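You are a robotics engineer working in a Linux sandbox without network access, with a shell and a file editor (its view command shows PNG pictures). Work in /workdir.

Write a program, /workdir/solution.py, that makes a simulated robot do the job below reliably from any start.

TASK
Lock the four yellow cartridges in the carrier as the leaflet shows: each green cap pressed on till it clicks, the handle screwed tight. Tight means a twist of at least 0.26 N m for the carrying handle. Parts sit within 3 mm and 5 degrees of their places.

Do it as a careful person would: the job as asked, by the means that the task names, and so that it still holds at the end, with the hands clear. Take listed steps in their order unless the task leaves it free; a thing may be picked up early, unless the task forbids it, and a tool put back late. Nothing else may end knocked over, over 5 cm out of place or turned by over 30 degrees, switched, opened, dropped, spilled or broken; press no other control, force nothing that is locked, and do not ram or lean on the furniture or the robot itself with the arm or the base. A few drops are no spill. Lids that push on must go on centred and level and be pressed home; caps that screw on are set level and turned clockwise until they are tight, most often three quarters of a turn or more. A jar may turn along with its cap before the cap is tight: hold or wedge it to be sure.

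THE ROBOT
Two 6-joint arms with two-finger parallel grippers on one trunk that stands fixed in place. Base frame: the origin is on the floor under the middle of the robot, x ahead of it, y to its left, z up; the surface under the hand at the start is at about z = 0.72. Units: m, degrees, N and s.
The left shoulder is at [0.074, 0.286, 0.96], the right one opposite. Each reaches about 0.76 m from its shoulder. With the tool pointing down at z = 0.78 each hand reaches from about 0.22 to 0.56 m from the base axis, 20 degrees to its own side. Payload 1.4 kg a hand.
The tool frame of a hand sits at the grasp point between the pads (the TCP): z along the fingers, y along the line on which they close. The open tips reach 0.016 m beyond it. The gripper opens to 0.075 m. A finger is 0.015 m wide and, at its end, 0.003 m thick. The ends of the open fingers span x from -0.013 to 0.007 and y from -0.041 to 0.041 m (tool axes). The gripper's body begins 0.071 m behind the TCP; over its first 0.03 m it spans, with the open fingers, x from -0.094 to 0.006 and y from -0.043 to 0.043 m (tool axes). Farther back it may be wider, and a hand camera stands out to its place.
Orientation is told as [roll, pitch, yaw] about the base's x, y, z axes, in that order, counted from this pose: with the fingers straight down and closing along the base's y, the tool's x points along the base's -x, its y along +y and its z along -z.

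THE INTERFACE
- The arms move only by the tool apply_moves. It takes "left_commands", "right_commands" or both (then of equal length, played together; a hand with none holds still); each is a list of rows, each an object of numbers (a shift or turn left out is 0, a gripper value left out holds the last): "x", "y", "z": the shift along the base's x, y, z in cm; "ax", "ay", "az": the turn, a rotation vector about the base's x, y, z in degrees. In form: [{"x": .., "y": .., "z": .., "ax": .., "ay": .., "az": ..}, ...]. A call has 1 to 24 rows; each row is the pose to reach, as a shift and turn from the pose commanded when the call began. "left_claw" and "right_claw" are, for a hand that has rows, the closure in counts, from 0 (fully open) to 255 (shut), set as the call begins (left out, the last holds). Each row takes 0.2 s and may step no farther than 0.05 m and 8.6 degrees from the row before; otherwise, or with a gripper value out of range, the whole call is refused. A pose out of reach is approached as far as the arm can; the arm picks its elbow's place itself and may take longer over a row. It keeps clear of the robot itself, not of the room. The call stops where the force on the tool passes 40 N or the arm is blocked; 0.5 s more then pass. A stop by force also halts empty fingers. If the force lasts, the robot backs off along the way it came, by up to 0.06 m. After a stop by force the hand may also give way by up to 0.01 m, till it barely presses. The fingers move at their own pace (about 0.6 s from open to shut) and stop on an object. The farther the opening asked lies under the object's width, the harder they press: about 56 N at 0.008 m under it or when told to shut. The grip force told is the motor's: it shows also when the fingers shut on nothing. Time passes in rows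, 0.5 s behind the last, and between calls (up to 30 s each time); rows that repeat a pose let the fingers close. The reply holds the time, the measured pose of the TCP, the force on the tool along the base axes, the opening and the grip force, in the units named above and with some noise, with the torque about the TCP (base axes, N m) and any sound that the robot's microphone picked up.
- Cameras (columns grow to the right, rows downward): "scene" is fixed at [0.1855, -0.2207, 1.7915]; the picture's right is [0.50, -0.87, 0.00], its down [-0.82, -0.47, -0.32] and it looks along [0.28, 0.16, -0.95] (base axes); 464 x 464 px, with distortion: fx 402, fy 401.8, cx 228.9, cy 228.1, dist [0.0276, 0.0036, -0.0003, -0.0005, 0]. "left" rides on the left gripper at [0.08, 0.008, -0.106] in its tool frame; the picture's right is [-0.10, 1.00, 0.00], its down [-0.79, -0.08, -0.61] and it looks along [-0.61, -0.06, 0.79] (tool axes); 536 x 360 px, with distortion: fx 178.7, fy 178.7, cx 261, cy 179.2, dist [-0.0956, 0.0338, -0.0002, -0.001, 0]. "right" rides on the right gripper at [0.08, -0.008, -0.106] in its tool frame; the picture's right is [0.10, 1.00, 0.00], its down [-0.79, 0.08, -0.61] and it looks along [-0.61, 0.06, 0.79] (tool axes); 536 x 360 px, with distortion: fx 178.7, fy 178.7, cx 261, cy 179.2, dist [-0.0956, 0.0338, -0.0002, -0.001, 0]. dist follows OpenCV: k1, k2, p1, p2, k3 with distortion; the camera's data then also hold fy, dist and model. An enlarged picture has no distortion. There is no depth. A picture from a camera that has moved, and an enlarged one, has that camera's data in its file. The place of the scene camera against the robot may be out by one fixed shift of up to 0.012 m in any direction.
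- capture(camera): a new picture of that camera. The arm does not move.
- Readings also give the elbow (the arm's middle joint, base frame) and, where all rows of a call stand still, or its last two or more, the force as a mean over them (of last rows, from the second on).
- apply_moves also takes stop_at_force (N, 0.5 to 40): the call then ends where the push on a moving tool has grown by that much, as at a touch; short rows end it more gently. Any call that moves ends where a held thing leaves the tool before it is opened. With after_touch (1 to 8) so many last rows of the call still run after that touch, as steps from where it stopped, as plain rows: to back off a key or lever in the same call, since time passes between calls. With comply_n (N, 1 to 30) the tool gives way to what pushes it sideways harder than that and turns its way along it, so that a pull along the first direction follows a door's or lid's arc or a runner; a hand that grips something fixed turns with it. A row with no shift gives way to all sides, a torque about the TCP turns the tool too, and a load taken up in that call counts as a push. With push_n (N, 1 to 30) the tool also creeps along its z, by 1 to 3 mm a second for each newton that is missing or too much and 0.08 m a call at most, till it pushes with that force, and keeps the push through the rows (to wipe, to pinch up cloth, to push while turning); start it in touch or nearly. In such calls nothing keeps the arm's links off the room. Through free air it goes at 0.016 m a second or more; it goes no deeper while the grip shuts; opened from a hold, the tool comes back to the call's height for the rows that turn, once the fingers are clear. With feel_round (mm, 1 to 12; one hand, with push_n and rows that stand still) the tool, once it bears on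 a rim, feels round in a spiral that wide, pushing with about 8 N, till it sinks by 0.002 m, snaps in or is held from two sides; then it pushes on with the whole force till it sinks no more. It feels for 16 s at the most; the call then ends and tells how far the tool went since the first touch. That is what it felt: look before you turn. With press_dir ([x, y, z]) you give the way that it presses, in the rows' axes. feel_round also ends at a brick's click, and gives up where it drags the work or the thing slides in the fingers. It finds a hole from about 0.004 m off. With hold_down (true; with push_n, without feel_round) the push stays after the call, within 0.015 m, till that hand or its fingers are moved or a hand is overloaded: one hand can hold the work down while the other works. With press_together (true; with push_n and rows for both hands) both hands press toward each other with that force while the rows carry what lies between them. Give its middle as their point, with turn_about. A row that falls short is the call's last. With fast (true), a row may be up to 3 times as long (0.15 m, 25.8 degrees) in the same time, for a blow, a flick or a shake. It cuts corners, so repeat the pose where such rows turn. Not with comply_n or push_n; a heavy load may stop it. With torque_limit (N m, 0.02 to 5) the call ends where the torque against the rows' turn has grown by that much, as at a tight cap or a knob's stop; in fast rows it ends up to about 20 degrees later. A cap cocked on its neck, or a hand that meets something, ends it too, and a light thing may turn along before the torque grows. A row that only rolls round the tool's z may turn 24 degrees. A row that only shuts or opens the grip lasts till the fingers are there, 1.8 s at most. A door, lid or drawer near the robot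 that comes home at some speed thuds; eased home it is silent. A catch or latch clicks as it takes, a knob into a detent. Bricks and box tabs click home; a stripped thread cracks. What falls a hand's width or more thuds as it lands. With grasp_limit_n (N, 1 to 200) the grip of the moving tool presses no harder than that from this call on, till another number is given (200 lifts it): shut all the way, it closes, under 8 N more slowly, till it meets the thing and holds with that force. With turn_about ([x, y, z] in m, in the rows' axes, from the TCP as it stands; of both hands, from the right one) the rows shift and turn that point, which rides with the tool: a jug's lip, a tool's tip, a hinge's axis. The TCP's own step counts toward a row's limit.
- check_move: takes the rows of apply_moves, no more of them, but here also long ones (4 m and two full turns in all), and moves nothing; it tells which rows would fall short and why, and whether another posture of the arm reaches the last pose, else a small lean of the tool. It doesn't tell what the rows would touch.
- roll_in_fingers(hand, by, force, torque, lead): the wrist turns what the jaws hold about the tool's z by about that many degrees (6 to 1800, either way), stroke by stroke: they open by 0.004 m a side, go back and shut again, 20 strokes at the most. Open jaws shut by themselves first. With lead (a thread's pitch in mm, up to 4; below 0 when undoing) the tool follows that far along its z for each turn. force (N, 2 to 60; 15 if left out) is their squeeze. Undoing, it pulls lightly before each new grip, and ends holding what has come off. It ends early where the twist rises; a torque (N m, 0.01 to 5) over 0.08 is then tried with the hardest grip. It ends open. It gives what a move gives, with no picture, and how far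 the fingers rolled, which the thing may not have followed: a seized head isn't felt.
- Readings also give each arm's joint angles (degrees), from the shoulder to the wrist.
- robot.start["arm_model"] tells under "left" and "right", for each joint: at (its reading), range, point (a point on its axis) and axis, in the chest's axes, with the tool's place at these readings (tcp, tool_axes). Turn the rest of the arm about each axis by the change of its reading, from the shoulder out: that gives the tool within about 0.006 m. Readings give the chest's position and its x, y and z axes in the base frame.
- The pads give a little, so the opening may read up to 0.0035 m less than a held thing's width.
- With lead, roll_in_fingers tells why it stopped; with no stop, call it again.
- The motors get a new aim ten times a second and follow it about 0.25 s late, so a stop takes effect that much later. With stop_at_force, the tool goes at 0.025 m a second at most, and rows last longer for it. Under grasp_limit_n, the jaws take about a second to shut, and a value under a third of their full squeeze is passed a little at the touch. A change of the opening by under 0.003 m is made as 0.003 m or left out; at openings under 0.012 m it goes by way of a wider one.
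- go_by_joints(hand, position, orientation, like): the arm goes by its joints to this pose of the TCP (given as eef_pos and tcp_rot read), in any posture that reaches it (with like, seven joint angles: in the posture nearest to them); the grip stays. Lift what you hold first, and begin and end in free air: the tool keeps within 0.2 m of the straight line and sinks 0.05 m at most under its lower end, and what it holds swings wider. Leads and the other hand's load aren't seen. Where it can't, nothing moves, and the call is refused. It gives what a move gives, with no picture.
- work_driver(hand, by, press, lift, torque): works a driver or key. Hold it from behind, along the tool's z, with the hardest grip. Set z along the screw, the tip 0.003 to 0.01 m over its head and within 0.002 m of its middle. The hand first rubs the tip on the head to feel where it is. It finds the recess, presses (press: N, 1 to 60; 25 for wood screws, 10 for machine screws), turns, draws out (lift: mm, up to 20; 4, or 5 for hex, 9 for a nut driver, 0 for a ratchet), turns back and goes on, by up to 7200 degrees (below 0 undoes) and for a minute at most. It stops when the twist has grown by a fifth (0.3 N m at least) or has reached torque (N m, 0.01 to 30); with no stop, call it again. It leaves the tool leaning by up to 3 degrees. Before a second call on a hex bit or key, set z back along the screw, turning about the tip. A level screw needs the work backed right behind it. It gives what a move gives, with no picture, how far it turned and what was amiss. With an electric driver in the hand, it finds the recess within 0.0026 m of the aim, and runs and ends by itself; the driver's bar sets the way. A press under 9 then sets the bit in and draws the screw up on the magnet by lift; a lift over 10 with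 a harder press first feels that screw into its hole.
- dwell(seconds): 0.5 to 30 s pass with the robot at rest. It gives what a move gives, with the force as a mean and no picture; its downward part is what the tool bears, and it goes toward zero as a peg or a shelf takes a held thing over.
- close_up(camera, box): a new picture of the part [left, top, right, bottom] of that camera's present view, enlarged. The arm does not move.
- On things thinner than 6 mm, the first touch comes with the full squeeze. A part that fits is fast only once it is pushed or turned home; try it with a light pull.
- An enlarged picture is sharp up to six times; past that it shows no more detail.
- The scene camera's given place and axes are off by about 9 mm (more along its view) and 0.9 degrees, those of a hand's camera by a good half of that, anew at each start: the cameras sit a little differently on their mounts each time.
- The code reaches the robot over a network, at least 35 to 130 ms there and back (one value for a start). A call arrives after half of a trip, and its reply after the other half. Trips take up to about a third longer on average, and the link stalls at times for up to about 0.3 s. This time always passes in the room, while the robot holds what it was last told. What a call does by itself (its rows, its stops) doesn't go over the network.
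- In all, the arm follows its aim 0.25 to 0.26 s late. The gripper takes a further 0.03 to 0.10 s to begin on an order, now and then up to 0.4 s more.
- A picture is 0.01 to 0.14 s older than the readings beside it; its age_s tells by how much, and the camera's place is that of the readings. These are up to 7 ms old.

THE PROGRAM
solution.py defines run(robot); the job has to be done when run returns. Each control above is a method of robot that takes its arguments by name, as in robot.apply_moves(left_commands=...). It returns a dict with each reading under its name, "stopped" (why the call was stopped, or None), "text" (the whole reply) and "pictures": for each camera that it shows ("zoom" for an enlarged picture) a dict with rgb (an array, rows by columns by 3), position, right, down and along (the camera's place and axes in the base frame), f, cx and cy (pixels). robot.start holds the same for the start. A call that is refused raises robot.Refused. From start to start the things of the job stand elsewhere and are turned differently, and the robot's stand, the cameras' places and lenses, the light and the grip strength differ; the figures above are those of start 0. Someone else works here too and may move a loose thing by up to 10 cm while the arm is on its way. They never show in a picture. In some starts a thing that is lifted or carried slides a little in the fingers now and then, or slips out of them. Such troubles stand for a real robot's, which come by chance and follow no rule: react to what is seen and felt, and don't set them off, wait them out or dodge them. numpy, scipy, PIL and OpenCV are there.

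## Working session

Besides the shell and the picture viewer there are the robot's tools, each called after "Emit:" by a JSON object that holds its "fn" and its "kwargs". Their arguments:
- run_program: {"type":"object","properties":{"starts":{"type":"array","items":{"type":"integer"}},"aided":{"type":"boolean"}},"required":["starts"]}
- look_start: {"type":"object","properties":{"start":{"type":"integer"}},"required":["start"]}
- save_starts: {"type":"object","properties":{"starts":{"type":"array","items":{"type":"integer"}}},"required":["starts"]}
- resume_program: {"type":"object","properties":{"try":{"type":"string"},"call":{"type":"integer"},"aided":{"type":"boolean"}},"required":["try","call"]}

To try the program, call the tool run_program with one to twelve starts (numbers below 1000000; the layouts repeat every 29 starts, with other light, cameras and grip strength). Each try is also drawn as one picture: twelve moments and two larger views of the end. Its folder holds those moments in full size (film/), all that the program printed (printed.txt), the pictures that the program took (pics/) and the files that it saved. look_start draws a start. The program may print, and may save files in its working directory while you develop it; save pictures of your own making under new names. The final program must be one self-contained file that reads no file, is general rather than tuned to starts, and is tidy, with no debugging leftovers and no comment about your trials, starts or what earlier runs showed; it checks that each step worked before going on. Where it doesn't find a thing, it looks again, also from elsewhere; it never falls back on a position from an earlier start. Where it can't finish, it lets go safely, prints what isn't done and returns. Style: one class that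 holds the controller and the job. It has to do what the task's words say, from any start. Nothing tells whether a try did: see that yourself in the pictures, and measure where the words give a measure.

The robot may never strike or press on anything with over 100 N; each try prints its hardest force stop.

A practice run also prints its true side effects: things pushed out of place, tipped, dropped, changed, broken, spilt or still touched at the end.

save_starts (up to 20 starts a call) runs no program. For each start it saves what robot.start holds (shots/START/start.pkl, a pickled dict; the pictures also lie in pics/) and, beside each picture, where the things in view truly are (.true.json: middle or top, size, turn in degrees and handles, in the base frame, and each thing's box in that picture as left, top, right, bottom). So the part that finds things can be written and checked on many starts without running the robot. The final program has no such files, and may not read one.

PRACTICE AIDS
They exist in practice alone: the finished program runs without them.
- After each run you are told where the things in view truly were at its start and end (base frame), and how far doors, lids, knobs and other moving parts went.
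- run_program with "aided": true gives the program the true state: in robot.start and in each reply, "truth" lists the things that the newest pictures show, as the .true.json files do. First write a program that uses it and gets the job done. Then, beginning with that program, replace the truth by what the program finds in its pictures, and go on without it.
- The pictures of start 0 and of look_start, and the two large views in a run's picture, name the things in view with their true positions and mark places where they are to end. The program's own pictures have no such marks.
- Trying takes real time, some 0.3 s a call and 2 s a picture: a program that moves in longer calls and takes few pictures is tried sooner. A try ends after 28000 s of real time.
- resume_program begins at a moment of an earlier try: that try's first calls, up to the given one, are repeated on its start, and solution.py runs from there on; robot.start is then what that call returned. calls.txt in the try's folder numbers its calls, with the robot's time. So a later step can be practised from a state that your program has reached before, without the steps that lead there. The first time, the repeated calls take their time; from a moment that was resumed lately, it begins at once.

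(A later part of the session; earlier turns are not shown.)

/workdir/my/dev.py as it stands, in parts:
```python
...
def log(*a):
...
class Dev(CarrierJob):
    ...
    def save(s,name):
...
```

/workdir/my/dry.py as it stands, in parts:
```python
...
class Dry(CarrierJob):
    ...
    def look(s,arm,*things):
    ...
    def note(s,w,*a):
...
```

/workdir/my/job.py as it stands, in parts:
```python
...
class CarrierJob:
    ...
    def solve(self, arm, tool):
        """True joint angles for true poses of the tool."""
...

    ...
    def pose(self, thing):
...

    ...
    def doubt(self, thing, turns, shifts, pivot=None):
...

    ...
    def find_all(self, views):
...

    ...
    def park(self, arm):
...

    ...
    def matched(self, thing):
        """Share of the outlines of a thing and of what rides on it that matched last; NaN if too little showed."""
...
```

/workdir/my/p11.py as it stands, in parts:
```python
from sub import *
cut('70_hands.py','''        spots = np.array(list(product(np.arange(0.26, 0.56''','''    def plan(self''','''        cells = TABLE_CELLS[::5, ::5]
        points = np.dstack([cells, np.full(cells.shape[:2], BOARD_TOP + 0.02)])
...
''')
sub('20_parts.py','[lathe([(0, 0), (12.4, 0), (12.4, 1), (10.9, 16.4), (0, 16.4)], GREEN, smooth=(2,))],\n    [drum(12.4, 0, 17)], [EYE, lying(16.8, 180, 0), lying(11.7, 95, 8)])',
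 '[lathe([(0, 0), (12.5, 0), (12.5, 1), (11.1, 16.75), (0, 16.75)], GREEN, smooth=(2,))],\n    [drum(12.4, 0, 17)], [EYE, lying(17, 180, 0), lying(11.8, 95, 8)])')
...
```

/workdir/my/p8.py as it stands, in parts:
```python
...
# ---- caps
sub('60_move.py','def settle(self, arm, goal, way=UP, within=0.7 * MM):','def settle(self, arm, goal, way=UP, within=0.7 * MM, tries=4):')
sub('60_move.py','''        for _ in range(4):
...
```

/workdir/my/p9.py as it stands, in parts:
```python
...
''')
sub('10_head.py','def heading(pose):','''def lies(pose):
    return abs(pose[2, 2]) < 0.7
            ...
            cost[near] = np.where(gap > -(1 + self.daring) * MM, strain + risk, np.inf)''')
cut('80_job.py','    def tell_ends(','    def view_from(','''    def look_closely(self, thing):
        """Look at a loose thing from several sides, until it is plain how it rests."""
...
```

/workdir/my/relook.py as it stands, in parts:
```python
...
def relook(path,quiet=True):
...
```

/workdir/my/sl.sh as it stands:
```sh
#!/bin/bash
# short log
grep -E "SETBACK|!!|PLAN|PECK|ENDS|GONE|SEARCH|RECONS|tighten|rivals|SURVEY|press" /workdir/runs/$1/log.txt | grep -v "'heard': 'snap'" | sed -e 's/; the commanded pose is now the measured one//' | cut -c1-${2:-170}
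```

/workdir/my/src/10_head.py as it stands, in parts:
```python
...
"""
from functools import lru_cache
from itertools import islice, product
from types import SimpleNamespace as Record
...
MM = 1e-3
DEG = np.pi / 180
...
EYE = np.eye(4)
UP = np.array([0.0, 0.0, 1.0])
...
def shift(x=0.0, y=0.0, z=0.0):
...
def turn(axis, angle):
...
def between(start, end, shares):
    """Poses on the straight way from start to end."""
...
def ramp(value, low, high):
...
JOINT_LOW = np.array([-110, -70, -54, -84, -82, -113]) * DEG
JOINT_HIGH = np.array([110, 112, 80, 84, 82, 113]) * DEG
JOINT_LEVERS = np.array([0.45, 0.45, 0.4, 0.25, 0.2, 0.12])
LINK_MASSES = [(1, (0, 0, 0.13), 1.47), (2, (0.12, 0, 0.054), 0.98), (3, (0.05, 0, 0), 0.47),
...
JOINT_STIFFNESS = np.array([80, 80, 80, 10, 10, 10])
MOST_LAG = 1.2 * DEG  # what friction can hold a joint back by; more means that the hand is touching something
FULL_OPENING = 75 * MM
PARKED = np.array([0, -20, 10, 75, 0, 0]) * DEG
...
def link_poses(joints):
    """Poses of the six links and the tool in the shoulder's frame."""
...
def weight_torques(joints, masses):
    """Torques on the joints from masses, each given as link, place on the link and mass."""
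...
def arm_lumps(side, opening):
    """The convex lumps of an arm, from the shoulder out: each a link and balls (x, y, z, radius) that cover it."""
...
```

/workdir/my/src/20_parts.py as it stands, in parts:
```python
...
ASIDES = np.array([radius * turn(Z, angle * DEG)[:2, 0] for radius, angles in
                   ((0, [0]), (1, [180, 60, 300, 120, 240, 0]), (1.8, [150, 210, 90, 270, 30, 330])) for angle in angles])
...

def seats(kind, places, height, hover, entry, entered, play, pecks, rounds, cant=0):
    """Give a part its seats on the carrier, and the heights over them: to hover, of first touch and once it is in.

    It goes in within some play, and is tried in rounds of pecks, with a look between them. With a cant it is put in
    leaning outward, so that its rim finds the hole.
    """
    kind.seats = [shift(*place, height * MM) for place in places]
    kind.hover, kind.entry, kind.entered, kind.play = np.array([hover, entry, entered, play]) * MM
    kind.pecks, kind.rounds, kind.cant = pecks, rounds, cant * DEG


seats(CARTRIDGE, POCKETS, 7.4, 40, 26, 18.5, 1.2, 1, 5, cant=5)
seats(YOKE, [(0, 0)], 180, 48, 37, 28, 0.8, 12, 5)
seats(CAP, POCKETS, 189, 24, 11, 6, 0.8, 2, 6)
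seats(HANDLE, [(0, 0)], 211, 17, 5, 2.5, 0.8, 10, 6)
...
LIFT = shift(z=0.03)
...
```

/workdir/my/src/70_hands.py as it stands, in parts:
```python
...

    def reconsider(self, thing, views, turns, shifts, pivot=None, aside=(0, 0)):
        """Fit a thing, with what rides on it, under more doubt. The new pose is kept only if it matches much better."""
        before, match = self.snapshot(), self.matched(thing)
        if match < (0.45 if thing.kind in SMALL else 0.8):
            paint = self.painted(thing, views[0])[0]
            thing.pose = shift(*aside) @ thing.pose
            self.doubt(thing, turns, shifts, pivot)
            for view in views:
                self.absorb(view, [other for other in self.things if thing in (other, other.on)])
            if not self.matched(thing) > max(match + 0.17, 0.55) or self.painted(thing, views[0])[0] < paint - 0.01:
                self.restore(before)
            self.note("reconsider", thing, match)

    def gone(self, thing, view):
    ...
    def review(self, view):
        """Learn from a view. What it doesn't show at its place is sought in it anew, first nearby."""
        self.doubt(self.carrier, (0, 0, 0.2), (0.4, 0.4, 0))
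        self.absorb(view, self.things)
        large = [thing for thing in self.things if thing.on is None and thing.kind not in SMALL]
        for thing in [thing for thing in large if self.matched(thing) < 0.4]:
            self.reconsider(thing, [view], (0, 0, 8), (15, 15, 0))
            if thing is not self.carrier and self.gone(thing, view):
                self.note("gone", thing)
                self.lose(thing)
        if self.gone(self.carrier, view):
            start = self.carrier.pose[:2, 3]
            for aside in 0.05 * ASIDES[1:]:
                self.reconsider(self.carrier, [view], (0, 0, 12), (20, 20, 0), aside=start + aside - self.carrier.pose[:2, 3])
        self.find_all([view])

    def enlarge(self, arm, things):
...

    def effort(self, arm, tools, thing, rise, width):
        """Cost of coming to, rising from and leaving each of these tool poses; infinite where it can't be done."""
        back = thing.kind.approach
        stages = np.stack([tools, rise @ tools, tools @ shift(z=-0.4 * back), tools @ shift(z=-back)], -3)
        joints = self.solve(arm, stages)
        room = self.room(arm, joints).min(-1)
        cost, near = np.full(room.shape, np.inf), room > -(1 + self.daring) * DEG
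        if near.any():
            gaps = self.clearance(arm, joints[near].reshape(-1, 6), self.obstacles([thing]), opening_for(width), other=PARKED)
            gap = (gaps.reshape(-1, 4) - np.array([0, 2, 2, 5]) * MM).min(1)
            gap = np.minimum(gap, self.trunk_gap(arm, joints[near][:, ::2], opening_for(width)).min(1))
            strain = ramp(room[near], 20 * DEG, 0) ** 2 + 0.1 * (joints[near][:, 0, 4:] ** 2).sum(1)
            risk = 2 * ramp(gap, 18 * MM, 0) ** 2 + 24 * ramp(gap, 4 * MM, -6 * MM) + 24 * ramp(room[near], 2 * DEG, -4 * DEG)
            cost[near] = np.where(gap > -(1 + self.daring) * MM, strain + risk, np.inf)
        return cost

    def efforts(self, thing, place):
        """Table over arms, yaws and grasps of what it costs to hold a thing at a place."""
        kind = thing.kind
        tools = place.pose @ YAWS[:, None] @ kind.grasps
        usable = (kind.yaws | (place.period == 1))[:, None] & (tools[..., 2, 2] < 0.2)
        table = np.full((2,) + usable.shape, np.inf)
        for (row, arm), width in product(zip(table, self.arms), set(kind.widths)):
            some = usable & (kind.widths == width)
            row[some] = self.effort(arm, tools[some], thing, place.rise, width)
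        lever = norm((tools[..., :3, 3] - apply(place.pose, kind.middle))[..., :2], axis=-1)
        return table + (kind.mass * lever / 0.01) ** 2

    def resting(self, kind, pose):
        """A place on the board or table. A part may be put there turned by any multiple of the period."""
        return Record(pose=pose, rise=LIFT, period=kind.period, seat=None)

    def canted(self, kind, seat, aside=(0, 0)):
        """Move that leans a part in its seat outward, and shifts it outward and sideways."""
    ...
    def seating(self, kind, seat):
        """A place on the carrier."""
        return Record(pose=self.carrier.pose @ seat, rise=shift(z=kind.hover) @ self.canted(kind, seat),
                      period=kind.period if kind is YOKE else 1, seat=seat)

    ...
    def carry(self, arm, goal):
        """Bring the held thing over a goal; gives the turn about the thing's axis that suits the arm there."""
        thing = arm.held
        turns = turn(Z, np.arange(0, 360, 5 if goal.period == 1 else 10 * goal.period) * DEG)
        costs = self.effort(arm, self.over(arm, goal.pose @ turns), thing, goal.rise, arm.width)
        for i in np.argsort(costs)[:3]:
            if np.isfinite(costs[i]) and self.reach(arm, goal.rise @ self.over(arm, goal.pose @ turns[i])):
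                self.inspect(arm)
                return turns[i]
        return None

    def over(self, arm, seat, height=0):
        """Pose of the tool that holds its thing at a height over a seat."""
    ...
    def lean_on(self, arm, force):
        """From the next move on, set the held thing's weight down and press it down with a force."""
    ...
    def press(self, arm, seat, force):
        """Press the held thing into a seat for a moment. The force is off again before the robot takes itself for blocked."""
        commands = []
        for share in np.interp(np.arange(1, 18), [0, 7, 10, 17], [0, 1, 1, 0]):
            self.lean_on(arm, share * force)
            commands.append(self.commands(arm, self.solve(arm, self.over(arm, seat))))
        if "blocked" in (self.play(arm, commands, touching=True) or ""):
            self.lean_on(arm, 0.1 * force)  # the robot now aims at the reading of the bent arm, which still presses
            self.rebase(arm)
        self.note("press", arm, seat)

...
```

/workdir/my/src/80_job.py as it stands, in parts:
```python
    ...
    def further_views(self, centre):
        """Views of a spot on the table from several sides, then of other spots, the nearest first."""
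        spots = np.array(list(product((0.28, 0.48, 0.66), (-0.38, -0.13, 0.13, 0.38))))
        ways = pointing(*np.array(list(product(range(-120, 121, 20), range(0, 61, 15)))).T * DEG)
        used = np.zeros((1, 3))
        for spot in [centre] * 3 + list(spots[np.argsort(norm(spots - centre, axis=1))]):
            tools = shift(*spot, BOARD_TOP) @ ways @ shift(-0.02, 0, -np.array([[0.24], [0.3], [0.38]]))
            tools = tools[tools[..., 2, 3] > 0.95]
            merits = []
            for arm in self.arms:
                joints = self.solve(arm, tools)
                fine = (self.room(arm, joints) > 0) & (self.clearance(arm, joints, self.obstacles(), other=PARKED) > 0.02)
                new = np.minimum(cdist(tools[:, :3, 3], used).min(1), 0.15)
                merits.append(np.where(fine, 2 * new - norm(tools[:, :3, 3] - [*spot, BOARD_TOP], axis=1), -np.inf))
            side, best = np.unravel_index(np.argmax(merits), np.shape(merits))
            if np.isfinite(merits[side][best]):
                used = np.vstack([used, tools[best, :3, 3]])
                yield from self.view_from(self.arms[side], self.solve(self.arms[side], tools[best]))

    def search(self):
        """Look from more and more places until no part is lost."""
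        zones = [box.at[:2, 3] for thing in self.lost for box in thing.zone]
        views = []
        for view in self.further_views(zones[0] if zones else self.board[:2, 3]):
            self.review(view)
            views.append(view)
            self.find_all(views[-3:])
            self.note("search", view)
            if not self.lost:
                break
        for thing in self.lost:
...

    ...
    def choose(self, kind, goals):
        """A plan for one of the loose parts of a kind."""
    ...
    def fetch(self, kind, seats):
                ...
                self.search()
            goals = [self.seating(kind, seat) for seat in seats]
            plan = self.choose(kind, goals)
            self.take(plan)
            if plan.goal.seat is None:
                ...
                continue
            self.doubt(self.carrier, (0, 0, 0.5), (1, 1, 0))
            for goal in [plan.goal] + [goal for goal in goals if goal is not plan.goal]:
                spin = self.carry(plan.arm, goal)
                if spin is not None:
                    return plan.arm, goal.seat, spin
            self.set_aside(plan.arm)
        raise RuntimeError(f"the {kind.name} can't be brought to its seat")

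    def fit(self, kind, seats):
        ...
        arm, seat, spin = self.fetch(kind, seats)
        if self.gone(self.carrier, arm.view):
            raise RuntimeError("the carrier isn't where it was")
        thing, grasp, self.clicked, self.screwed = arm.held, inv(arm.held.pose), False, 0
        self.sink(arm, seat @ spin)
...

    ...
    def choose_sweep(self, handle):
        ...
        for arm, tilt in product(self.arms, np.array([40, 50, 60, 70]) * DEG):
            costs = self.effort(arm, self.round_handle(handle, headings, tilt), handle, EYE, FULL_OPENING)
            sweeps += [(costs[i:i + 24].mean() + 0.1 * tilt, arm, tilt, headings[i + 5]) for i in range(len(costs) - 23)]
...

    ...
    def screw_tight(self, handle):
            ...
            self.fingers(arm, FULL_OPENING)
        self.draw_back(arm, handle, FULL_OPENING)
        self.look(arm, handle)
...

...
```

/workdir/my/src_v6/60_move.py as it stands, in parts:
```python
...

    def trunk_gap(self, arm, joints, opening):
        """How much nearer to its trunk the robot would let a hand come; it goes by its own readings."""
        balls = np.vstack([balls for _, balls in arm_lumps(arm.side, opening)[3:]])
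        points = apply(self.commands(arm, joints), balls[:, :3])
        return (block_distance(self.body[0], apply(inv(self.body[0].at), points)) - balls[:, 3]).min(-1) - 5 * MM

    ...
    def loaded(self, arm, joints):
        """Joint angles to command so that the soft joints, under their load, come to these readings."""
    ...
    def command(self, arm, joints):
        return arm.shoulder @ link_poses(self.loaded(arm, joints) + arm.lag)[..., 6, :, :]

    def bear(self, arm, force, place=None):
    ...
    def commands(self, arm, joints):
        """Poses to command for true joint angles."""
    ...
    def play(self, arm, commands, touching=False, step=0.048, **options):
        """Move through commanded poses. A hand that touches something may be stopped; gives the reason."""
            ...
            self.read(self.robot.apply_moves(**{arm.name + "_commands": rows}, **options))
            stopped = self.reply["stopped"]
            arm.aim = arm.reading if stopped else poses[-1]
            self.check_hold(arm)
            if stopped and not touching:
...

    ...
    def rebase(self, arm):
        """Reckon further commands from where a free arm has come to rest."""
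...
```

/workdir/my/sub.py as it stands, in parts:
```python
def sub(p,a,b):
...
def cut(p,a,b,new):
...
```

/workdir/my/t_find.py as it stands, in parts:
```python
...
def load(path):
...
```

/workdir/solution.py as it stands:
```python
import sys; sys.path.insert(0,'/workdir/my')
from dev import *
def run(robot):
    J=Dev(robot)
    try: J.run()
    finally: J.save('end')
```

```bash
cd /workdir/my; export OMP_NUM_THREADS=1; python3 - <<'E'
import pickle,numpy as np,glob,re
s=pickle.load(open('/workdir/shots/0/start.pkl','rb'))
m=s['arm_model']['left']
print({k:(v if k!='joints' else [(j['at'],j['range']) for j in v]) for k,v in m.items()})
L=pickle.load(open('/workdir/runs/039_start31/log.pkl','rb'))
print({k:v for k,v in L[174][2].items() if k!='truth'})
E
for r in ../runs/03[3589]*; do echo $r $(awk '/PLAN/{k=$4} /press at/{ if(k=="cartridge"){ s=$0; sub(/.*press at\[/,"",s); sub(/\].*/,"",s); n=split(s,a," "); printf "%s ", a[n]} } /SEATED cartridge/{printf "| "}' $r/log.txt); done
```

```text
{'at': [43.76, 16.19, 0.0, 88.37, 75.0, 89.6, 43.56], 'range': [[-148.0, 173.0], [-88.0, 118.0], [0.0, 0.0], [2.0, 175.0], [-88.0, 88.0], [2.0, 178.0], [-118.0, 118.0]], 'point': [[0.06, 0.3, -0.0409], [0.0744, 0.2862, 0.0], [0.0744, 0.2862, 0.0], [0.1276, 0.2353, 0.2535], [0.3098, 0.0608, 0.2501], [0.3387, 0.0331, 0.1764], [0.3102, 0.0601, 0.1408]], 'axis': [[0.0, 0.0, -1.0], [0.6916, 0.7223, 0.0], [0.0, 0.0, 0.0], [0.6916, 0.7223, 0.0], [0.6916, 0.7223, 0.0], [0.7223, -0.6916, 0.0078], [-0.0008, 0.0104, 0.9999]], 'slides': [False, False, False, False, False, False, False], 'tcp': [0.2663, 0.0589, 0.0097], 'tool_axes': [[-1.0, 0.0034, -0.0008], [0.0034, 0.9999, -0.0104], [0.0008, -0.0104, -0.9999]]}
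{'stopped': None, 'time': 273.3, 'left_eef_pos': [0.3652, -0.1233, 0.8871], 'left_tcp_rot': [-3.3, -59.3, 2.6], 'left_ft_force': [-0.3, -0.7, 17.3], 'left_wrist_torque': [0.01, 0.05, -0.16], 'left_width': 0.0659, 'left_grasp_force': 57.2, 'left_joint angles': [66.3, 38.0, 0.0, 88.6, 17.9, 141.3, 49.6], 'left_elbow': [0.133, 0.1329, 1.1679], 'left hand out of reach, approached as far as the arm can': "row 10 (row 10: the arm would meet the robot's body; short by 0.003 m and 1.0 degrees)", 'right_eef_pos': [0.2814, -0.301, 1.0711], 'right_tcp_rot': [0.6, -25.4, -0.3], 'right_ft_force': [0.4, 0.6, -0.1], 'right_wrist_torque': [0.02, -0.08, 0.03], 'right_width': 0.0751, 'right_grasp_force': 0.1, 'right_joint angles': [-0.7, -20.7, 0.0, 101.1, 74.2, 89.2, -0.4], 'right_elbow': [-0.014, -0.2989, 1.2069], "left joints allow a turn about the tool's z of": [130.0, 0.0], 'chest position': [-0.0004, 0.0002, 0.96], 'chest axes': [[1.0, 0.0, 0.0002], [0.0, 1.0, -0.0001], [-0.0002, 0.0001, 1.0]]}
../runs/033_start3 4.9 2.7 | 2.7 2.7 | 1.6 1.7 | 1.2 1.3 |
../runs/033_start4 1.9 2.1 | 2.9 2.2 | 5.1 5.3 | 18.1 18.1 17.2 16.1 4.6 -5.1 |
../runs/035_start0 2. 2.2 | 3. 3.3 | 10.1 2.4 2.6 | 11.2 6.3 2.7 1.7 |
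../runs/035_start13 1.9 1.1 | 1.8 2. | 2.5 2.4 | 7.4 3.6 4.2 |
../runs/035_start14 2.3 2. | 1.7 1.8 | 2.6 2.9 | 1.6 1.7 |
../runs/035_start15 1.2 0.7 | 3.4 2.5 | 3.4 3.6 | 2. 2.2 |
../runs/038_start29 11.9 2.4 2.4 | 5.4 3.6 | 11.3 2. 1.2 | 1.9 2. |
../runs/038_start30 1.5 2.1 | 3.2 2.7 | 6.5 0.6 0.7 | 1.5 1.2 |
../runs/038_start32 -0. -0.1 | 2.2 2.1 | 1.5 1.8 | 1.6 1.3 |
../runs/038_start33 1.6 1.7 | 2.7 2.1 | 1.8 1.8 | 9.4 2.1 1.9 |
../runs/038_start35 1.9 1.8 | 2. 2.1 | 1.3 1. |
../runs/038_start44 0.5 0.6 | 3.6 2.5 | 2.5 2.7 | 2. 1.8 |
../runs/039_start31 1.2 0.5 | 9.1 2.5 2.2 | 2.4 1.7 | 7.5 -4.5 -4.5 |
../runs/039_start34 3.2 2.6 | 1.3 2. | 2.4 2.6 | 0.9 1.1 |
../runs/039_start35 2.2 1.5 | 2.3 2.3 | 1.6 1.5 | 7.9 2.4 2.3 |
../runs/039_start36 2.4 2.2 | 2.1 2.1 | 2.1 2. | 4.6 4.1 |
../runs/039_start37 2.5 2.7 | 1.5 1.4 | 9.4 2.9 2.5 | 9.8 1.8 1.6 |
../runs/039_start48 9.5 2.8 2. | 3.6 2.6 | 7.6 1.1 1.2 | 0.8 0.9 |
```

```bash
cd /workdir/my; grep -E "SETBACK|GONE|RECONSIDERED carrier" ../runs/03[2-9]*/log.txt | grep -v "039_start31" | cut -c9-200
```

```text
032_start0/log.txt:#255 t410 SETBACK the cartridge doesn't go into its seat
032_start8/log.txt:#268 t370 SETBACK the cap doesn't click
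032_start8/log.txt:#386 t506 SETBACK the handle isn't where it was
032_start8/log.txt:#387 t506 SETBACK no handle can be grasped
032_start8/log.txt:#388 t506 SETBACK no handle can be grasped
033_start3/log.txt:#285 t390 SETBACK the fingers missed the cap
033_start4/log.txt:#143 t217 SETBACK no cartridge can be grasped
033_start4/log.txt:#204 t327 SETBACK the cartridge isn't where it was
033_start4/log.txt:#213 t343 SETBACK the cartridge isn't where it was
035_start0/log.txt:#282 t470 SETBACK the cartridge doesn't go into its seat
035_start13/log.txt:  #227 t331 RECONSIDERED carrier 0.35->0.57 err[0. 0. 0.] true[0. 0. 0.] tilt 0.1/0 yaw -90.0
035_start15/log.txt:#346 t477 SETBACK the cap didn't stay in its seat
035_start15/log.txt:#347 t477 SETBACK no cap can be seen and grasped
035_start15/log.txt:#360 t527 SETBACK no cap can be seen and grasped
035_start15/log.txt:#374 t583 SETBACK no cap can be seen and grasped
035_start15/log.txt:#375 t583 SETBACK no cap can be seen and grasped
035_start15/log.txt:#376 t583 SETBACK no cap can be seen and grasped
038_start32/log.txt:#189 t298 SETBACK the cartridge slipped out of the fingers
038_start35/log.txt:#74 t103 SETBACK the cartridge slipped out of the fingers
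038_start35/log.txt:#187 t265 SETBACK no cartridge can be seen and grasped
038_start35/log.txt:#197 t280 SETBACK no cartridge can be seen and grasped
038_start35/log.txt:#207 t294 SETBACK no cartridge can be seen and grasped
038_start35/log.txt:#217 t308 SETBACK no cartridge can be seen and grasped
038_start35/log.txt:#227 t322 SETBACK no cartridge can be seen and grasped
038_start35/log.txt:#237 t336 SETBACK no cartridge can be seen and grasped
038_start35/log.txt:#247 t351 SETBACK no cartridge can be seen and grasped
038_start35/log.txt:#257 t365 SETBACK no cartridge can be seen and grasped
039_start35/log.txt:#344 t467 SETBACK the cap isn't where it was
```

```bash
cd /workdir/my; cat t_all_looks.py relook.py; ls ../runs/039_start31/look*.pkl | wc -l
```

```text
"""replay all saved looks; print stats of match and error per kind"""
from relook import *
import re,collections
out=[]
dev.log=lambda *a:out.append(' '.join(map(str,a)))
res={}
for pat in sys.argv[2:]:
  for f in looks(pat):
    J,arm,things=relook(f)
    if not things: continue
    out.clear()
    try: J.look(arm,*things)
    except KeyError: continue
    t=things[0];e=re.search(r'err\[(.*?)\]',J.err(t)) if t in J.things else None
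    res[f[14:]]=(t.kind.name,t.on is arm,t.match,np.array(e.group(1).split(),float) if e else None)
pickle.dump(res,open(f'/tmp/looks_{sys.argv[1]}.pkl','wb'))
by=collections.defaultdict(list)
for k,(n,h,m,e) in res.items():
    if e is not None: by[n,h].append([m or 0,norm(e[:2]),abs(e[2])])
for k,v in sorted(by.items()):
    v=np.array(v);print(k,len(v),'match q',np.quantile(v[:,0],[0,.1,.5]).round(2).tolist(),'xy',np.quantile(v[:,1],[.5,.9,1]).round(1),'z',np.quantile(v[:,2],[.5,.9,1]).round(1))
"""replay saved looks offline"""
from dev import *
import dev,io,glob
def relook(path,quiet=True):
    st,armname,idx,shots,truth=pickle.load(open(path,'rb'))
    shots=[{k:{**p,'rgb':cv2.imdecode(p['rgb'],1)} for k,p in x.items()} for x in shots]
    J=offline(io.BytesIO(st));J.keep_looks=False;J.pics=False;J.reply={'time':0}
    for t in J.things+J.lost:
        for k,v in dict(told=False,votes=0).items(): t.__dict__.setdefault(k,v)
    def close_up(**k):
        if len(shots)<2: raise KeyError
        return {'pictures':shots[1]}
    J.robot=Record(truth=truth,calls=J.at,capture=lambda **k:{'pictures':shots[0]},close_up=close_up)
    arm=J.arms[armname=='right'];things=[(J.things+J.lost)[i] for i in idx]
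    return J,arm,things
def looks(pat): return sorted(glob.glob(f'/workdir/runs/{pat}/look*.pkl'))
if __name__=='__main__':
    dev.log=lambda *a:print(*a)
    for n in sys.argv[2:]:
        J,arm,things=relook(f'/workdir/runs/{sys.argv[1]}/look{int(n):04d}.pkl');J.look(arm,*things)
51
```

```bash
cd /workdir/my; export OMP_NUM_THREADS=1; cat > t_hover.py <<'E'
from relook import *
dev.log=lambda *a:None
for pat in sys.argv[1:]:
  for d in sorted(glob.glob(f'/workdir/runs/{pat}')):
    out=[]
    for f in sorted(glob.glob(d+'/look*.pkl')):
        J,arm,things=relook(f)
        if not things or things[0] is not arm.held: continue
        t=things[0];p=inv(J.carrier.pose)@J.pose(t)
        if norm(p[:2,3])>0.075: continue
        try: v=J.look(arm,*things)
        except KeyError: continue
        sh=sum(o.shown for o in J.things if J.carrier in(o,o.on) and o.match is not None)
        out.append(f"{t.kind.name[:3]}{f[-8:-4]} {J.matched(J.carrier):.2f}/{sh:.0f}")
    print(d[14:],*out,sep=' | ',flush=True)
E
(python3 t_hover.py '039_start3[1456]' > /tmp/h1.txt 2>&1 & python3 t_hover.py '039_start37' '039_start48' '038_start3[23]' > /tmp/h2.txt 2>&1; wait); cat /tmp/h1.txt /tmp/h2.txt
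```

```text
039_start31 | car0042 0.90/37 | car0073 0.80/25 | car0105 0.94/95 | car0123 0.92/99 | car0164 0.73/51 | yok0199 0.07/90
039_start34 | car0070 nan/10 | car0104 0.94/28 | car0141 0.89/72 | car0179 0.90/75 | car0195 0.90/92 | car0207 0.85/100 | yok0238 0.82/19 | cap0285 0.82/314 | cap0313 0.79/417 | cap0342 0.81/247 | cap0373 0.85/229 | han0407 0.75/138
039_start35 | car0077 0.97/40 | car0115 0.82/33 | car0151 0.91/76 | car0215 0.67/47 | yok0252 0.90/80 | cap0288 0.83/411 | cap0320 0.81/228 | cap0360 0.76/247 | cap0390 0.90/221 | han0422 0.71/217
039_start36 | car0043 0.89/37 | car0083 0.74/35 | car0116 0.93/79 | car0156 0.79/78 | yok0188 0.81/85 | cap0222 0.84/391 | cap0238 0.88/408 | cap0275 0.84/438 | cap0306 0.84/253 | cap0337 0.58/280 | han0402 0.84/140
039_start37 | car0042 0.86/35 | car0076 0.90/39 | car0108 0.90/92 | car0143 0.50/62 | yok0181 0.66/89 | cap0254 0.76/353 | cap0291 0.82/356 | cap0324 0.87/201 | cap0358 0.59/287 | han0388 0.85/133
039_start48 | car0054 0.89/35 | car0094 1.00/15 | car0127 0.94/80 | car0188 0.85/47 | yok0225 0.89/94 | cap0265 0.84/374 | cap0298 0.84/469 | cap0344 0.81/260 | cap0376 0.80/231 | han0443 0.87/152
038_start32 | car0083 0.96/42 | car0118 0.87/46 | car0155 0.92/62 | car0239 0.75/53 | yok0277 0.88/55 | cap0317 0.81/411 | cap0350 0.84/243 | cap0383 0.86/249 | cap0414 0.52/249 | cap0440 0.54/241 | cap0463 0.57/244 | cap0489 0.52/249 | han0524 0.67/200
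038_start33 | car0062 0.90/35 | car0096 0.89/37 | car0154 0.66/46 | car0170 0.88/66 | car0236 0.60/55 | yok0271 0.82/56 | cap0306 0.84/423 | cap0335 0.82/433 | cap0371 0.79/274 | cap0404 0.87/218 | han0463 0.91/123
```

```bash
cd /workdir/my; grep -B4 -A8 "slipped" ../runs/038_start32/log.txt ../runs/038_start35/log.txt | cut -c30-220; for r in 039_start34 039_start35 039_start36 039_start37 039_start48; do echo $r; ./sl.sh $r 150 | grep -vE "ENDS|rivals|press" | awk '/PECK/{n++; next} {if(n) print "   pecks",n; n=0; print}' | grep -vE "PLAN.*cost [012]\.[0-9] .*seat" ; done
```

```text
 #186 t292 look cartridge m0.96 p0.84 err[ 1.5  0.1 -1.1] true[113.   94.  -62.5] tilt 90.2/90 yaw 74.0
 #186 t292 ENDS votes 0.88 axis[ 1.  -0.3] err[ 1.5  0.1 -1.1] true[113.   94.  -62.5] tilt 90.2/90 yaw 74.0
 #187 t294 at grasp miss[ 0.6 -0.1  1.7]
  !! #189 {'stopped': 'stopped in row 6 (left hand): the held thing left the tool; the commanded pose is now the measured one'}
189 t298 SETBACK the cartridge slipped out of the fingers
 #190 t298 rivals cartridge ['m0.84 f5680 ax[-0.9  0.5]', 'm0.86 f5255 ax[ 0.9 -0.5]']
 #190 t298 look
 #193 t304 ENDS votes -0.28 axis[-0.9  0.4] err[-26.    9.3  -0.7] true[109.   92.  -62.5] tilt 89.9/90 yaw 65.0
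 #197 t312 ENDS votes 0.58 axis[ 0.9 -0.4] err[ 1.5 -0.8 -0.6] true[109.   92.  -62.5] tilt 90.2/90 yaw 65.0
 #201 t319 ENDS votes 1.09 axis[ 0.9 -0.4] err[ 1.3 -0.7 -0.7] true[109.   92.  -62.5] tilt 90.2/90 yaw 65.0
201 t319 PLAN cartridge at[449.8 114.5 767.6] left cost 10.7 w65 tilt 100 -> stop[266.4 197.5 768. ] lean 90
 #205 t327 look cartridge m0.92 p0.85 err[ 1.2 -0.8 -0.7] true[109.   92.  -62.5] tilt 90.3/90 yaw 65.0
 #205 t327 ENDS votes 1.12 axis[ 0.9 -0.4] err[ 1.2 -0.8 -0.7] true[109.   92.  -62.5] tilt 90.3/90 yaw 65.0

 #64 t94 look cartridge m0.89 p0.95 err[1.3 0.2 1.1] true[118.  237.   -0.5] tilt 0.1/0 yaw 46.0
 #67 t95 look cartridge m0.86 p0.93 err[1.3 0.1 1.1] true[118.  237.   -0.5] tilt 0.1/0 yaw 46.0
 #72 t100 at grasp miss[-0.1 -0.7 -0.7]
  !! #74 {'stopped': 'stopped in row 6 (left hand): the held thing left the tool; the commanded pose is now the measured one'}
74 t103 SETBACK the cartridge slipped out of the fingers
 #75 t103 look
75 t103 PLAN cartridge at[434.1 368.6 816.2] left cost 0.3 w65 tilt 40 -> seat[444.8   2.3 742.4] lean 0
 #79 t110 look cartridge m0.91 p0.91 err[ 1.6 -0.4  0.7] true[ 28.  406.   -0.5] tilt 0.1/0 yaw 125.0
 #82 t112 look cartridge m0.92 p0.90 err[ 1.8 -0.6  0.7] true[ 28.  406.   -0.5] tilt 0.1/0 yaw 125.0
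 #85 t115 at grasp miss[0.9 0.9 0.2]
 #89 t118 look cartridge m0.92 p0.91 err[ 1.4 -0.7 -0.4] true[ 29.  406.   39.5] tilt 0.2/0 yaw 125.0 hand[ 89.8   1.4 104.8]
 #92 t124 look cartridge m0.89 p0.88 err[0.4 0.5 0.7] true[42.  45.  52.5] tilt 5.6/6 yaw 15.0 hand[ 89.9   1.3 104.5]
  #95 t127 sink at[-0.6 -0.3 22.8] lean[3.6 3.6] F[ 0.7  0.2 -2. ]
039_start34
SURVEY []
#26 t42 PLAN cap at[620.6  26.7 742.8] left cost 7.4 w23 tilt 40 -> stop[415. 360. 735.] lean 0
  #70 t114 RECONSIDERED cartridge 0.69->0.91 err[-0.3  0.   1.2] true[ 43.  -53.   54.5] tilt 6.4/6 yaw 26.0
   pecks 1
  #195 t304 RECONSIDERED cartridge 0.67->0.89 err[-2.9 -1.6 -1.1] true[-45.  -45.   38.5] tilt 4.4/6 yaw -56.0
   pecks 1
   pecks 1
#357 t500 PLAN cap at[ 626.8 -111.3  743. ] right cost 3.2 w23 tilt 45 -> seat[536.9  52.6 923.9] lean 0
   !! #566 {'stopped': 'stopped in row 19 (left hand): the torque grew by the amount asked'}
   !! #568 {'stopped': 'stopped in row 15 (left hand): the torque grew by the amount asked'}
  #568 t813 tighten w20.7 T0.17 F[0.6, 0.4, 0.5] stopped in row 15 (left hand): the torque grew by the amount err[ 0.2  0.2 -0.1] true[  0.    0.  205
039_start35
SURVEY []
#26 t42 PLAN handle at[428.7  96.3 747.1] left cost 8.4 w32 tilt 80 -> stop[421.1 227.8 753.2] lean 103
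  #115 t160 RECONSIDERED cartridge 0.72->0.91 err[-1.6  1.3  0.8] true[ 48.  -49.   53.5] tilt 5.3/7 yaw 23.0
#170 t236 PLAN cartridge at[671.8 332.9 752.3] left cost 8.3 w65 tilt 130 -> stop[ 265. -170.  768.] lean 90
  #184 t259 RECONSIDERED cartridge 0.75->0.93 err[ 2. -2.  1.] true[279.  370.  -44.5] tilt 89.6/90 yaw -94.0
  #188 t269 RECONSIDERED cartridge 0.47->0.73 err[-0.   0.2  3.6] true[-138.  -228.   -23.5] tilt 88.3/90 yaw 179.0
#198 t282 PLAN cartridge at[ 267.2 -255.6  768.2] right cost 3.1 w65 tilt 70 -> seat[362.3 -75.5 742.3] lean 0
   pecks 1
#344 t467 SETBACK the cap isn't where it was
#370 t494 PLAN cap at[524.6 -36.1 743. ] left cost 4.0 w23 tilt 50 -> seat[442.5   4.9 924.2] lean 0
#404 t532 PLAN handle at[400.  241.2 747.2] left cost 8.0 w58 tilt 60 -> seat[404.2 -35.8 946.1] lean 0
   pecks 2
   !! #568 {'stopped': 'stopped in row 8 (right hand): the torque grew by the amount asked'}
   !! #570 {'stopped': 'stopped in row 9 (right hand): the torque grew by the amount asked'}
  #570 t806 tighten w57.0 T-0.03 F[-0.4, -1.0, -0.4] stopped in row 9 (right hand): the torque grew by the amount err[ 0.  -0.2 -0.4] true[  0.    0. 
039_start36
SURVEY []
  #83 t135 RECONSIDERED cartridge 0.63->0.84 err[-0.3  0.   0.8] true[42.  44.  55.5] tilt 5.0/6 yaw 62.0
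  #153 t238 RECONSIDERED cartridge 0.60->0.81 err[ 0.7 -1.4  0.2] true[-115.   307.    34.5] tilt 1.9/0 yaw 8.0
   pecks 3
#353 t501 PLAN handle at[ 316.9 -193.6  747.2] left cost 8.8 w32 tilt 70 -> stop[415.  369.4 753.2] lean 103
   !! #530 {'stopped': 'stopped in row 14 (right hand): the torque grew by the amount asked'}
   !! #532 {'stopped': 'stopped in row 14 (right hand): the torque grew by the amount asked'}
  #532 t812 tighten w20.7 T0.09 F[0.3, -0.6, 0.4] stopped in row 14 (right hand): the torque grew by the amoun err[0.2 0.2 0.2] true[  0.    0.  205.5
039_start37
SURVEY []
  #42 t75 RECONSIDERED cartridge 0.55->0.84 err[ 0.2 -0.2  1.1] true[ 43.  -49.   52.5] tilt 4.7/4 yaw 57.0
  #181 t272 RECONSIDERED yoke plate 0.57->0.84 err[ 0.8 -1.7 -0.1] true[  0.   0. 230.] tilt 1.0/1 yaw -2.0
   pecks 5
#343 t452 PLAN cap at[ 169.2 -264.7  743.2] right cost 3.1 w23 tilt 25 -> seat[385.4 -22.9 923.9] lean 0
#369 t481 PLAN handle at[ 466.2 -169.6  747.1] right cost 3.4 w32 tilt 80 -> seat[346.8  16.7 945.7] lean 0
   !! #504 {'stopped': 'stopped in row 16 (right hand): the torque grew by the amount asked'}
   !! #506 {'stopped': 'stopped in row 9 (right hand): the torque grew by the amount asked'}
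  #506 t726 tighten w57.4 T-0.04 F[0.6, 0.3, 0.7] stopped in row 9 (right hand): the torque grew by the amount err[-0.2  0.3 -0.4] true[  0.    0.  20
039_start48
SURVEY []
  #36 t69 RECONSIDERED cartridge 0.78->0.96 err[ 1.1  5.9 -0.3] true[283.  264.  -77.5] tilt 90.2/90 yaw -92.0
#145 t229 PLAN cartridge at[715.  236.4 752.4] left cost 10.4 w65 tilt 130 -> stop[341.4 357.5 768. ] lean 90
  #159 t250 RECONSIDERED cartridge 0.48->0.74 err[2.3 2.3 0.3] true[287.  265.  -38.5] tilt 89.7/90 yaw -92.0
  #171 t266 RECONSIDERED cartridge 0.38->0.70 err[-2.7  0.9 -1.2] true[ -6.  353.  -61.5] tilt 90.0/90 yaw -121.0
#172 t266 PLAN cartridge at[425.4 330.5 768.1] left cost 3.2 w65 tilt 80 -> seat[406.4 -70.8 742.6] lean 0
   pecks 1
#396 t525 PLAN handle at[ 275.7 -198.4  748.9] right cost 9.5 w32 tilt 90 -> stop[ 295.  -170.6  753.2] lean 103
#424 t556 PLAN handle at[ 297.2 -194.1  747.5] right cost 3.0 w32 tilt 80 -> seat[445.4 -30.1 946.3] lean 0
   pecks 1
   !! #586 {'stopped': 'stopped in row 13 (right hand): the torque grew by the amount asked'}
   !! #588 {'stopped': 'stopped in row 7 (right hand): the torque grew by the amount asked'}
  #588 t820 tighten w57.5 T0.06 F[-0.8, -1.1, -0.7] stopped in row 7 (right hand): the torque grew by the amount err[ 0.1  0.2 -0.3] true[  0.    0.  
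```

```bash
cd /workdir/my; export OMP_NUM_THREADS=1; cp -r src src_v7; cat sub.py build.py; cat > p12.py <<'E'
from sub import *
sub('10_head.py','from functools import lru_cache\n','import re\nfrom functools import lru_cache\n')
sub('10_head.py','JOINT_LEVERS =','JOINT_RESERVE = 3.5 * DEG  # the joints can go this far beyond the ranges above\nJOINT_LEVERS =')
sub('60_move.py','''        return arm.shoulder @ link_poses(self.loaded(arm, joints) + arm.lag)[..., 6, :, :]
''','''        joints = np.clip(self.loaded(arm, joints) + arm.lag, JOINT_LOW - JOINT_RESERVE, JOINT_HIGH + JOINT_RESERVE)
        return arm.shoulder @ link_poses(joints)[..., 6, :, :]
''')
sub('60_move.py','''    def trunk_gap(self, arm, joints, opening):
        """How much nearer to its trunk the robot would let a hand come; it goes by its own readings."""
        balls = np.vstack([balls for _, balls in arm_lumps(arm.side, opening)[3:]])
''','''    def trunk_gap(self, arm, joints, opening, push=0):
        """How much nearer to its trunk the robot would let a hand come; it goes by the pose that is commanded."""
        balls = np.vstack([balls for _, balls in arm_lumps(arm.side, opening)[3:]])
        joints = joints + weight_torques(joints, [(6, 0 * UP, push / 9.81)]) / JOINT_STIFFNESS
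''')
sub('60_move.py','''            stopped = self.reply["stopped"]
            arm.aim = arm.reading if stopped else poses[-1]
''','''            stopped, barred = self.reply["stopped"], re.search(BARRED, self.reply["text"])
            if barred and not stopped:
                stopped, last = "kept off the robot's own body", poses[int(barred[1]) - 1]
                arm.aim = between(last, arm.aim, min(1, float(barred[2]) / (norm((last - arm.aim)[:3, 3]) + 1e-6)))
            else:
                arm.aim = arm.reading if stopped else poses[-1]
''')
sub('10_head.py','FULL_OPENING =','BARRED = r"row (\\d+): the arm would meet[^;]*; short by ([\\d.]+) m"  # how a reply tells that a call ended early\nFULL_OPENING =')
sub('70_hands.py','''        commands = []
        for share in np.interp(np.arange(1, 18), [0, 7, 10, 17], [0, 1, 1, 0]):
            self.lean_on(arm, share * force)
            commands.append(self.commands(arm, self.solve(arm, self.over(arm, seat))))
        if "blocked" in (self.play(arm, commands, touching=True) or ""):
            self.lean_on(arm, 0.1 * force)  # the robot now aims at the reading of the bent arm, which still presses
            self.rebase(arm)
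''','''        joints, commands = self.solve(arm, self.over(arm, seat)), []
        self.lean_on(arm, 0)
        while force > 5 and self.trunk_gap(arm, joints, arm.opening, force) < -5 * MM:
            force -= 1
        for share in np.interp(np.arange(1, 18), [0, 7, 10, 17], [0, 1, 1, 0]):
            self.lean_on(arm, share * force)
            commands.append(self.commands(arm, joints))
        stopped = self.play(arm, commands, touching=True) or ""
        if "blocked" in stopped:
            self.lean_on(arm, 0.1 * force)  # the robot now aims at the reading of the bent arm, which still presses
            self.rebase(arm)
        elif "body" in stopped:
            self.play(arm, commands[-1:], touching=True, step=0.015)
''')
sub('70_hands.py','''    def effort(self, arm, tools, thing, rise, width):
        """Cost of coming to, rising from and leaving each of these tool poses; infinite where it can't be done."""
''','''    def effort(self, arm, tools, thing, width, rise=EYE, push=0):
        """Cost of coming to, pushing at, rising from and leaving each of these tool poses; infinite if it can't be done."""
''')
sub('70_hands.py','''            cost[near] =''','''            if push:
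                risk += 4 * ramp(self.trunk_gap(arm, joints[near][:, 0], width, push), 0, -25 * MM)
            cost[near] =''')
sub('70_hands.py','self.effort(arm, tools[some], thing, place.rise, width)','self.effort(arm, tools[some], thing, width, place.rise, place.push)')
sub('70_hands.py','thing, goal.rise, arm.width)','thing, arm.width, goal.rise, goal.push)')
sub('80_job.py','handle, EYE, FULL_OPENING)','handle, FULL_OPENING)')
sub('70_hands.py','rise=LIFT, period=kind.period, seat=None)','rise=LIFT, push=0, period=kind.period, seat=None)')
sub('70_hands.py','''rise=shift(z=kind.hover) @ self.canted(kind, seat),
''','''rise=shift(z=kind.hover) @ self.canted(kind, seat), push=kind.push,
''')
sub('20_parts.py','def seats(kind, places, height, hover, entry, entered, play, pecks, rounds, cant=0):','def seats(kind, places, height, hover, entry, entered, play, pecks, rounds, push=0, cant=0):')
sub('20_parts.py','kind.pecks, kind.rounds, kind.cant = pecks, rounds, cant * DEG','kind.pecks, kind.rounds, kind.push, kind.cant = pecks, rounds, push, cant * DEG')
sub('20_parts.py','1.2, 1, 5, cant=5)','1.2, 1, 5, push=20, cant=5)')
sub('20_parts.py','0.8, 2, 6)','0.8, 2, 6, push=30)')
sub('20_parts.py','''With a cant it is put in
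    leaning outward, so that its rim finds the hole.''','''It may need a push (N).
    With a cant (degrees) it is put in leaning outward, so that its rim finds the hole.''')
# carrier
sub('70_hands.py','pivot=None, aside=(0, 0)):','pivot=None, start=None):')
sub('70_hands.py','thing.pose = shift(*aside) @ thing.pose','thing.pose = thing.pose if start is None else start')
cut('70_hands.py','        if self.gone(self.carrier, view):\n','        self.find_all([view])\n','')
sub('80_job.py','''    def search(self):''','''    def follow_carrier(self):
        """Seek the carrier, with what rides on it, round the place where it was."""
        start = self.carrier.pose
        for view in self.further_views(start[:2, 3]):
            self.review(view)
            for angle, aside in product((0, 30, -30), 0.05 * ASIDES):
                pose = shift(*aside) @ start @ turn(Z, angle * DEG)
                self.reconsider(self.carrier, [view], (0, 0, 12), (20, 20, 0), start=pose)
            self.note("search", view)
            if self.matched(self.carrier) > 0.65:
                return
        raise RuntimeError("the carrier can't be seen")

    def search(self):''')
sub('80_job.py','''np.where(fine, 2 * new''','''np.where(fine & (arm.held is None), 2 * new''')
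sub('80_job.py','''            self.doubt(self.carrier, (0, 0, 0.5), (1, 1, 0))
            for goal in [plan.goal] + [goal for goal in goals if goal is not plan.goal]:
                spin = self.carry(plan.arm, goal)
                if spin is not None:
                    return plan.arm, goal.seat, spin
''','''            if self.gone(self.carrier, plan.arm.view):
                self.follow_carrier()
            self.doubt(self.carrier, (0, 0, 0.5), (1, 1, 0))
            for seat in sorted(seats, key=lambda seat: seat is not plan.goal.seat):
                spin = self.carry(plan.arm, self.seating(kind, seat))
                if spin is not None and self.matched(self.carrier) < 0.35:
                    self.follow_carrier()
                    spin = self.carry(plan.arm, self.seating(kind, seat))
                if spin is not None:
                    return plan.arm, seat, spin
''')
sub('80_job.py','''            goals = [self.seating(kind, seat) for seat in seats]
            plan = self.choose(kind, goals)
''','''            plan = self.choose(kind, [self.seating(kind, seat) for seat in seats])
''')
sub('80_job.py','''        if self.gone(self.carrier, arm.view):
            raise RuntimeError("the carrier isn't where it was")
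''','')
E
python3 p12.py && python3 build.py; grep -n "find_all(\[view\])" -B8 src/70_hands.py
```

```text
def sub(p,a,b):
    p='/workdir/my/src/'+p if p[0].isdigit() else p
    s=open(p).read();assert s.count(a)==1,(p,a,s.count(a));open(p,'w').write(s.replace(a,b))
def cut(p,a,b,new):
    p='/workdir/my/src/'+p if p[0].isdigit() else p
    s=open(p).read();assert s.count(a)==1,(p,a,s.count(a));i=s.index(a);j=s.index(b,i+1) if b else len(s);open(p,'w').write(s[:i]+new+s[j:])
import glob,sys
parts=sorted(glob.glob('/workdir/my/src/[0-9]*.py'))
src=''.join(open(p).read() for p in parts)
open('/workdir/my/job.py','w').write(src)
if 'final' in sys.argv: open('/workdir/solution.py','w').write(src)
print(len(src.splitlines()),'lines')
1952 lines
27-        self.doubt(self.carrier, (0, 0, 0.2), (0.4, 0.4, 0))
28-        self.absorb(view, self.things)
29-        large = [thing for thing in self.things if thing.on is None and thing.kind not in SMALL]
30-        for thing in [thing for thing in large if self.matched(thing) < 0.4]:
31-            self.reconsider(thing, [view], (0, 0, 8), (15, 15, 0))
32-            if thing is not self.carrier and self.gone(thing, view):
33-                self.note("gone", thing)
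34-                self.lose(thing)
35:        self.find_all([view])
```

```bash
cd /workdir/my; export OMP_NUM_THREADS=1; cat > run_hook.py <<'E'
import sys; sys.path.insert(0,'/workdir/my')
from dev import *
class Hook(Dev):
    def note(s,w,*a):
        super().note(w,*a)
        if w=='seated':
            s.nseat=getattr(s,'nseat',0)+1
            for name,n,mv in(('start38',4,(0.02,0.07,35)),('start39',5,(-0.03,-0.06,-20))):
                if os.getcwd().endswith(name) and s.nseat==n:
                    for arm in s.arms: s.park(arm)
                    s.carrier.pose=shift(*mv[:2])@s.carrier.pose@turn(Z,mv[2]*DEG);log('HOOK SETBACK displaced')
def run(robot):
    J=Hook(robot)
    try: J.run()
    finally: J.save('end')
E
cp run_hook.py ../solution.py; (timeout 500 python3 dry.py 2 8 9 > /tmp/d1.txt 2>&1 & timeout 500 python3 dry.py 3 10 11 > /tmp/d2.txt 2>&1; wait); cat /tmp/d1.txt /tmp/d2.txt
```

```text
2 car:r0.1/20 car:r0.5/50 car:l0.1/30 car:l3.0/40 yok:r0.8/20 cap:r1.6/15 cap:r1.7/15 cap:r1.8/15 cap:r1.9/20 han:l9.6/120>103 han:l2.6/80 r40 ok 29s routes fail [0, 0, 0] 3s
8 car:l0.1/20 car:l0.3/40 car:l0.2/30 car:l1.2/10 yok:r0.9/25 cap:l1.6/15 cap:r1.7/15 cap:r2.8/35 cap:r3.3/25 han:r3.8/80 r50 ok 33s routes fail [1, 0, 0] 7s
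9 car:r0.3/40 car:l0.4/40 car:l0.1/30 car:l2.2/20 yok:r1.0/30 cap:r1.8/15 cap:l1.9/15 cap:r1.9/20 cap:r2.7/35 han:l9.0/110>103 han:r2.6/80 r50 ok 29s routes fail [0, 0, 0] 4s
3 han:r8.8/110>103 car:l0.1/20 car:l0.3/40 car:r0.1/40 car:l8.9/90>90 car:l3.2/70 yok:r0.9/25 cap:l1.7/15 cap:r1.8/15 cap:r2.6/30 cap:r4.3/25 han:r9.0/60>103 han:r3.2/80 r50 ok 44s routes fail [0, 0, 0] 3s
10 cap:r5.5/0>0 car:r0.1/20 car:r0.5/50 car:l0.1/30 car:l3.1/40 yok:r0.8/20 cap:r1.6/15 cap:r1.7/15 cap:r1.8/15 cap:r2.2/20 han:r3.5/80 r40 ok 40s routes fail [0, 0, 0] 4s
11 car:r0.5/50 car:l0.5/50 car:l0.1/30 car:r1.1/60 yok:r0.9/25 cap:r1.8/15 cap:r2.1/20 cap:l2.9/35 cap:l2.9/40 han:r3.8/60 r50 ok 24s routes fail [0, 0, 0] 3s
```

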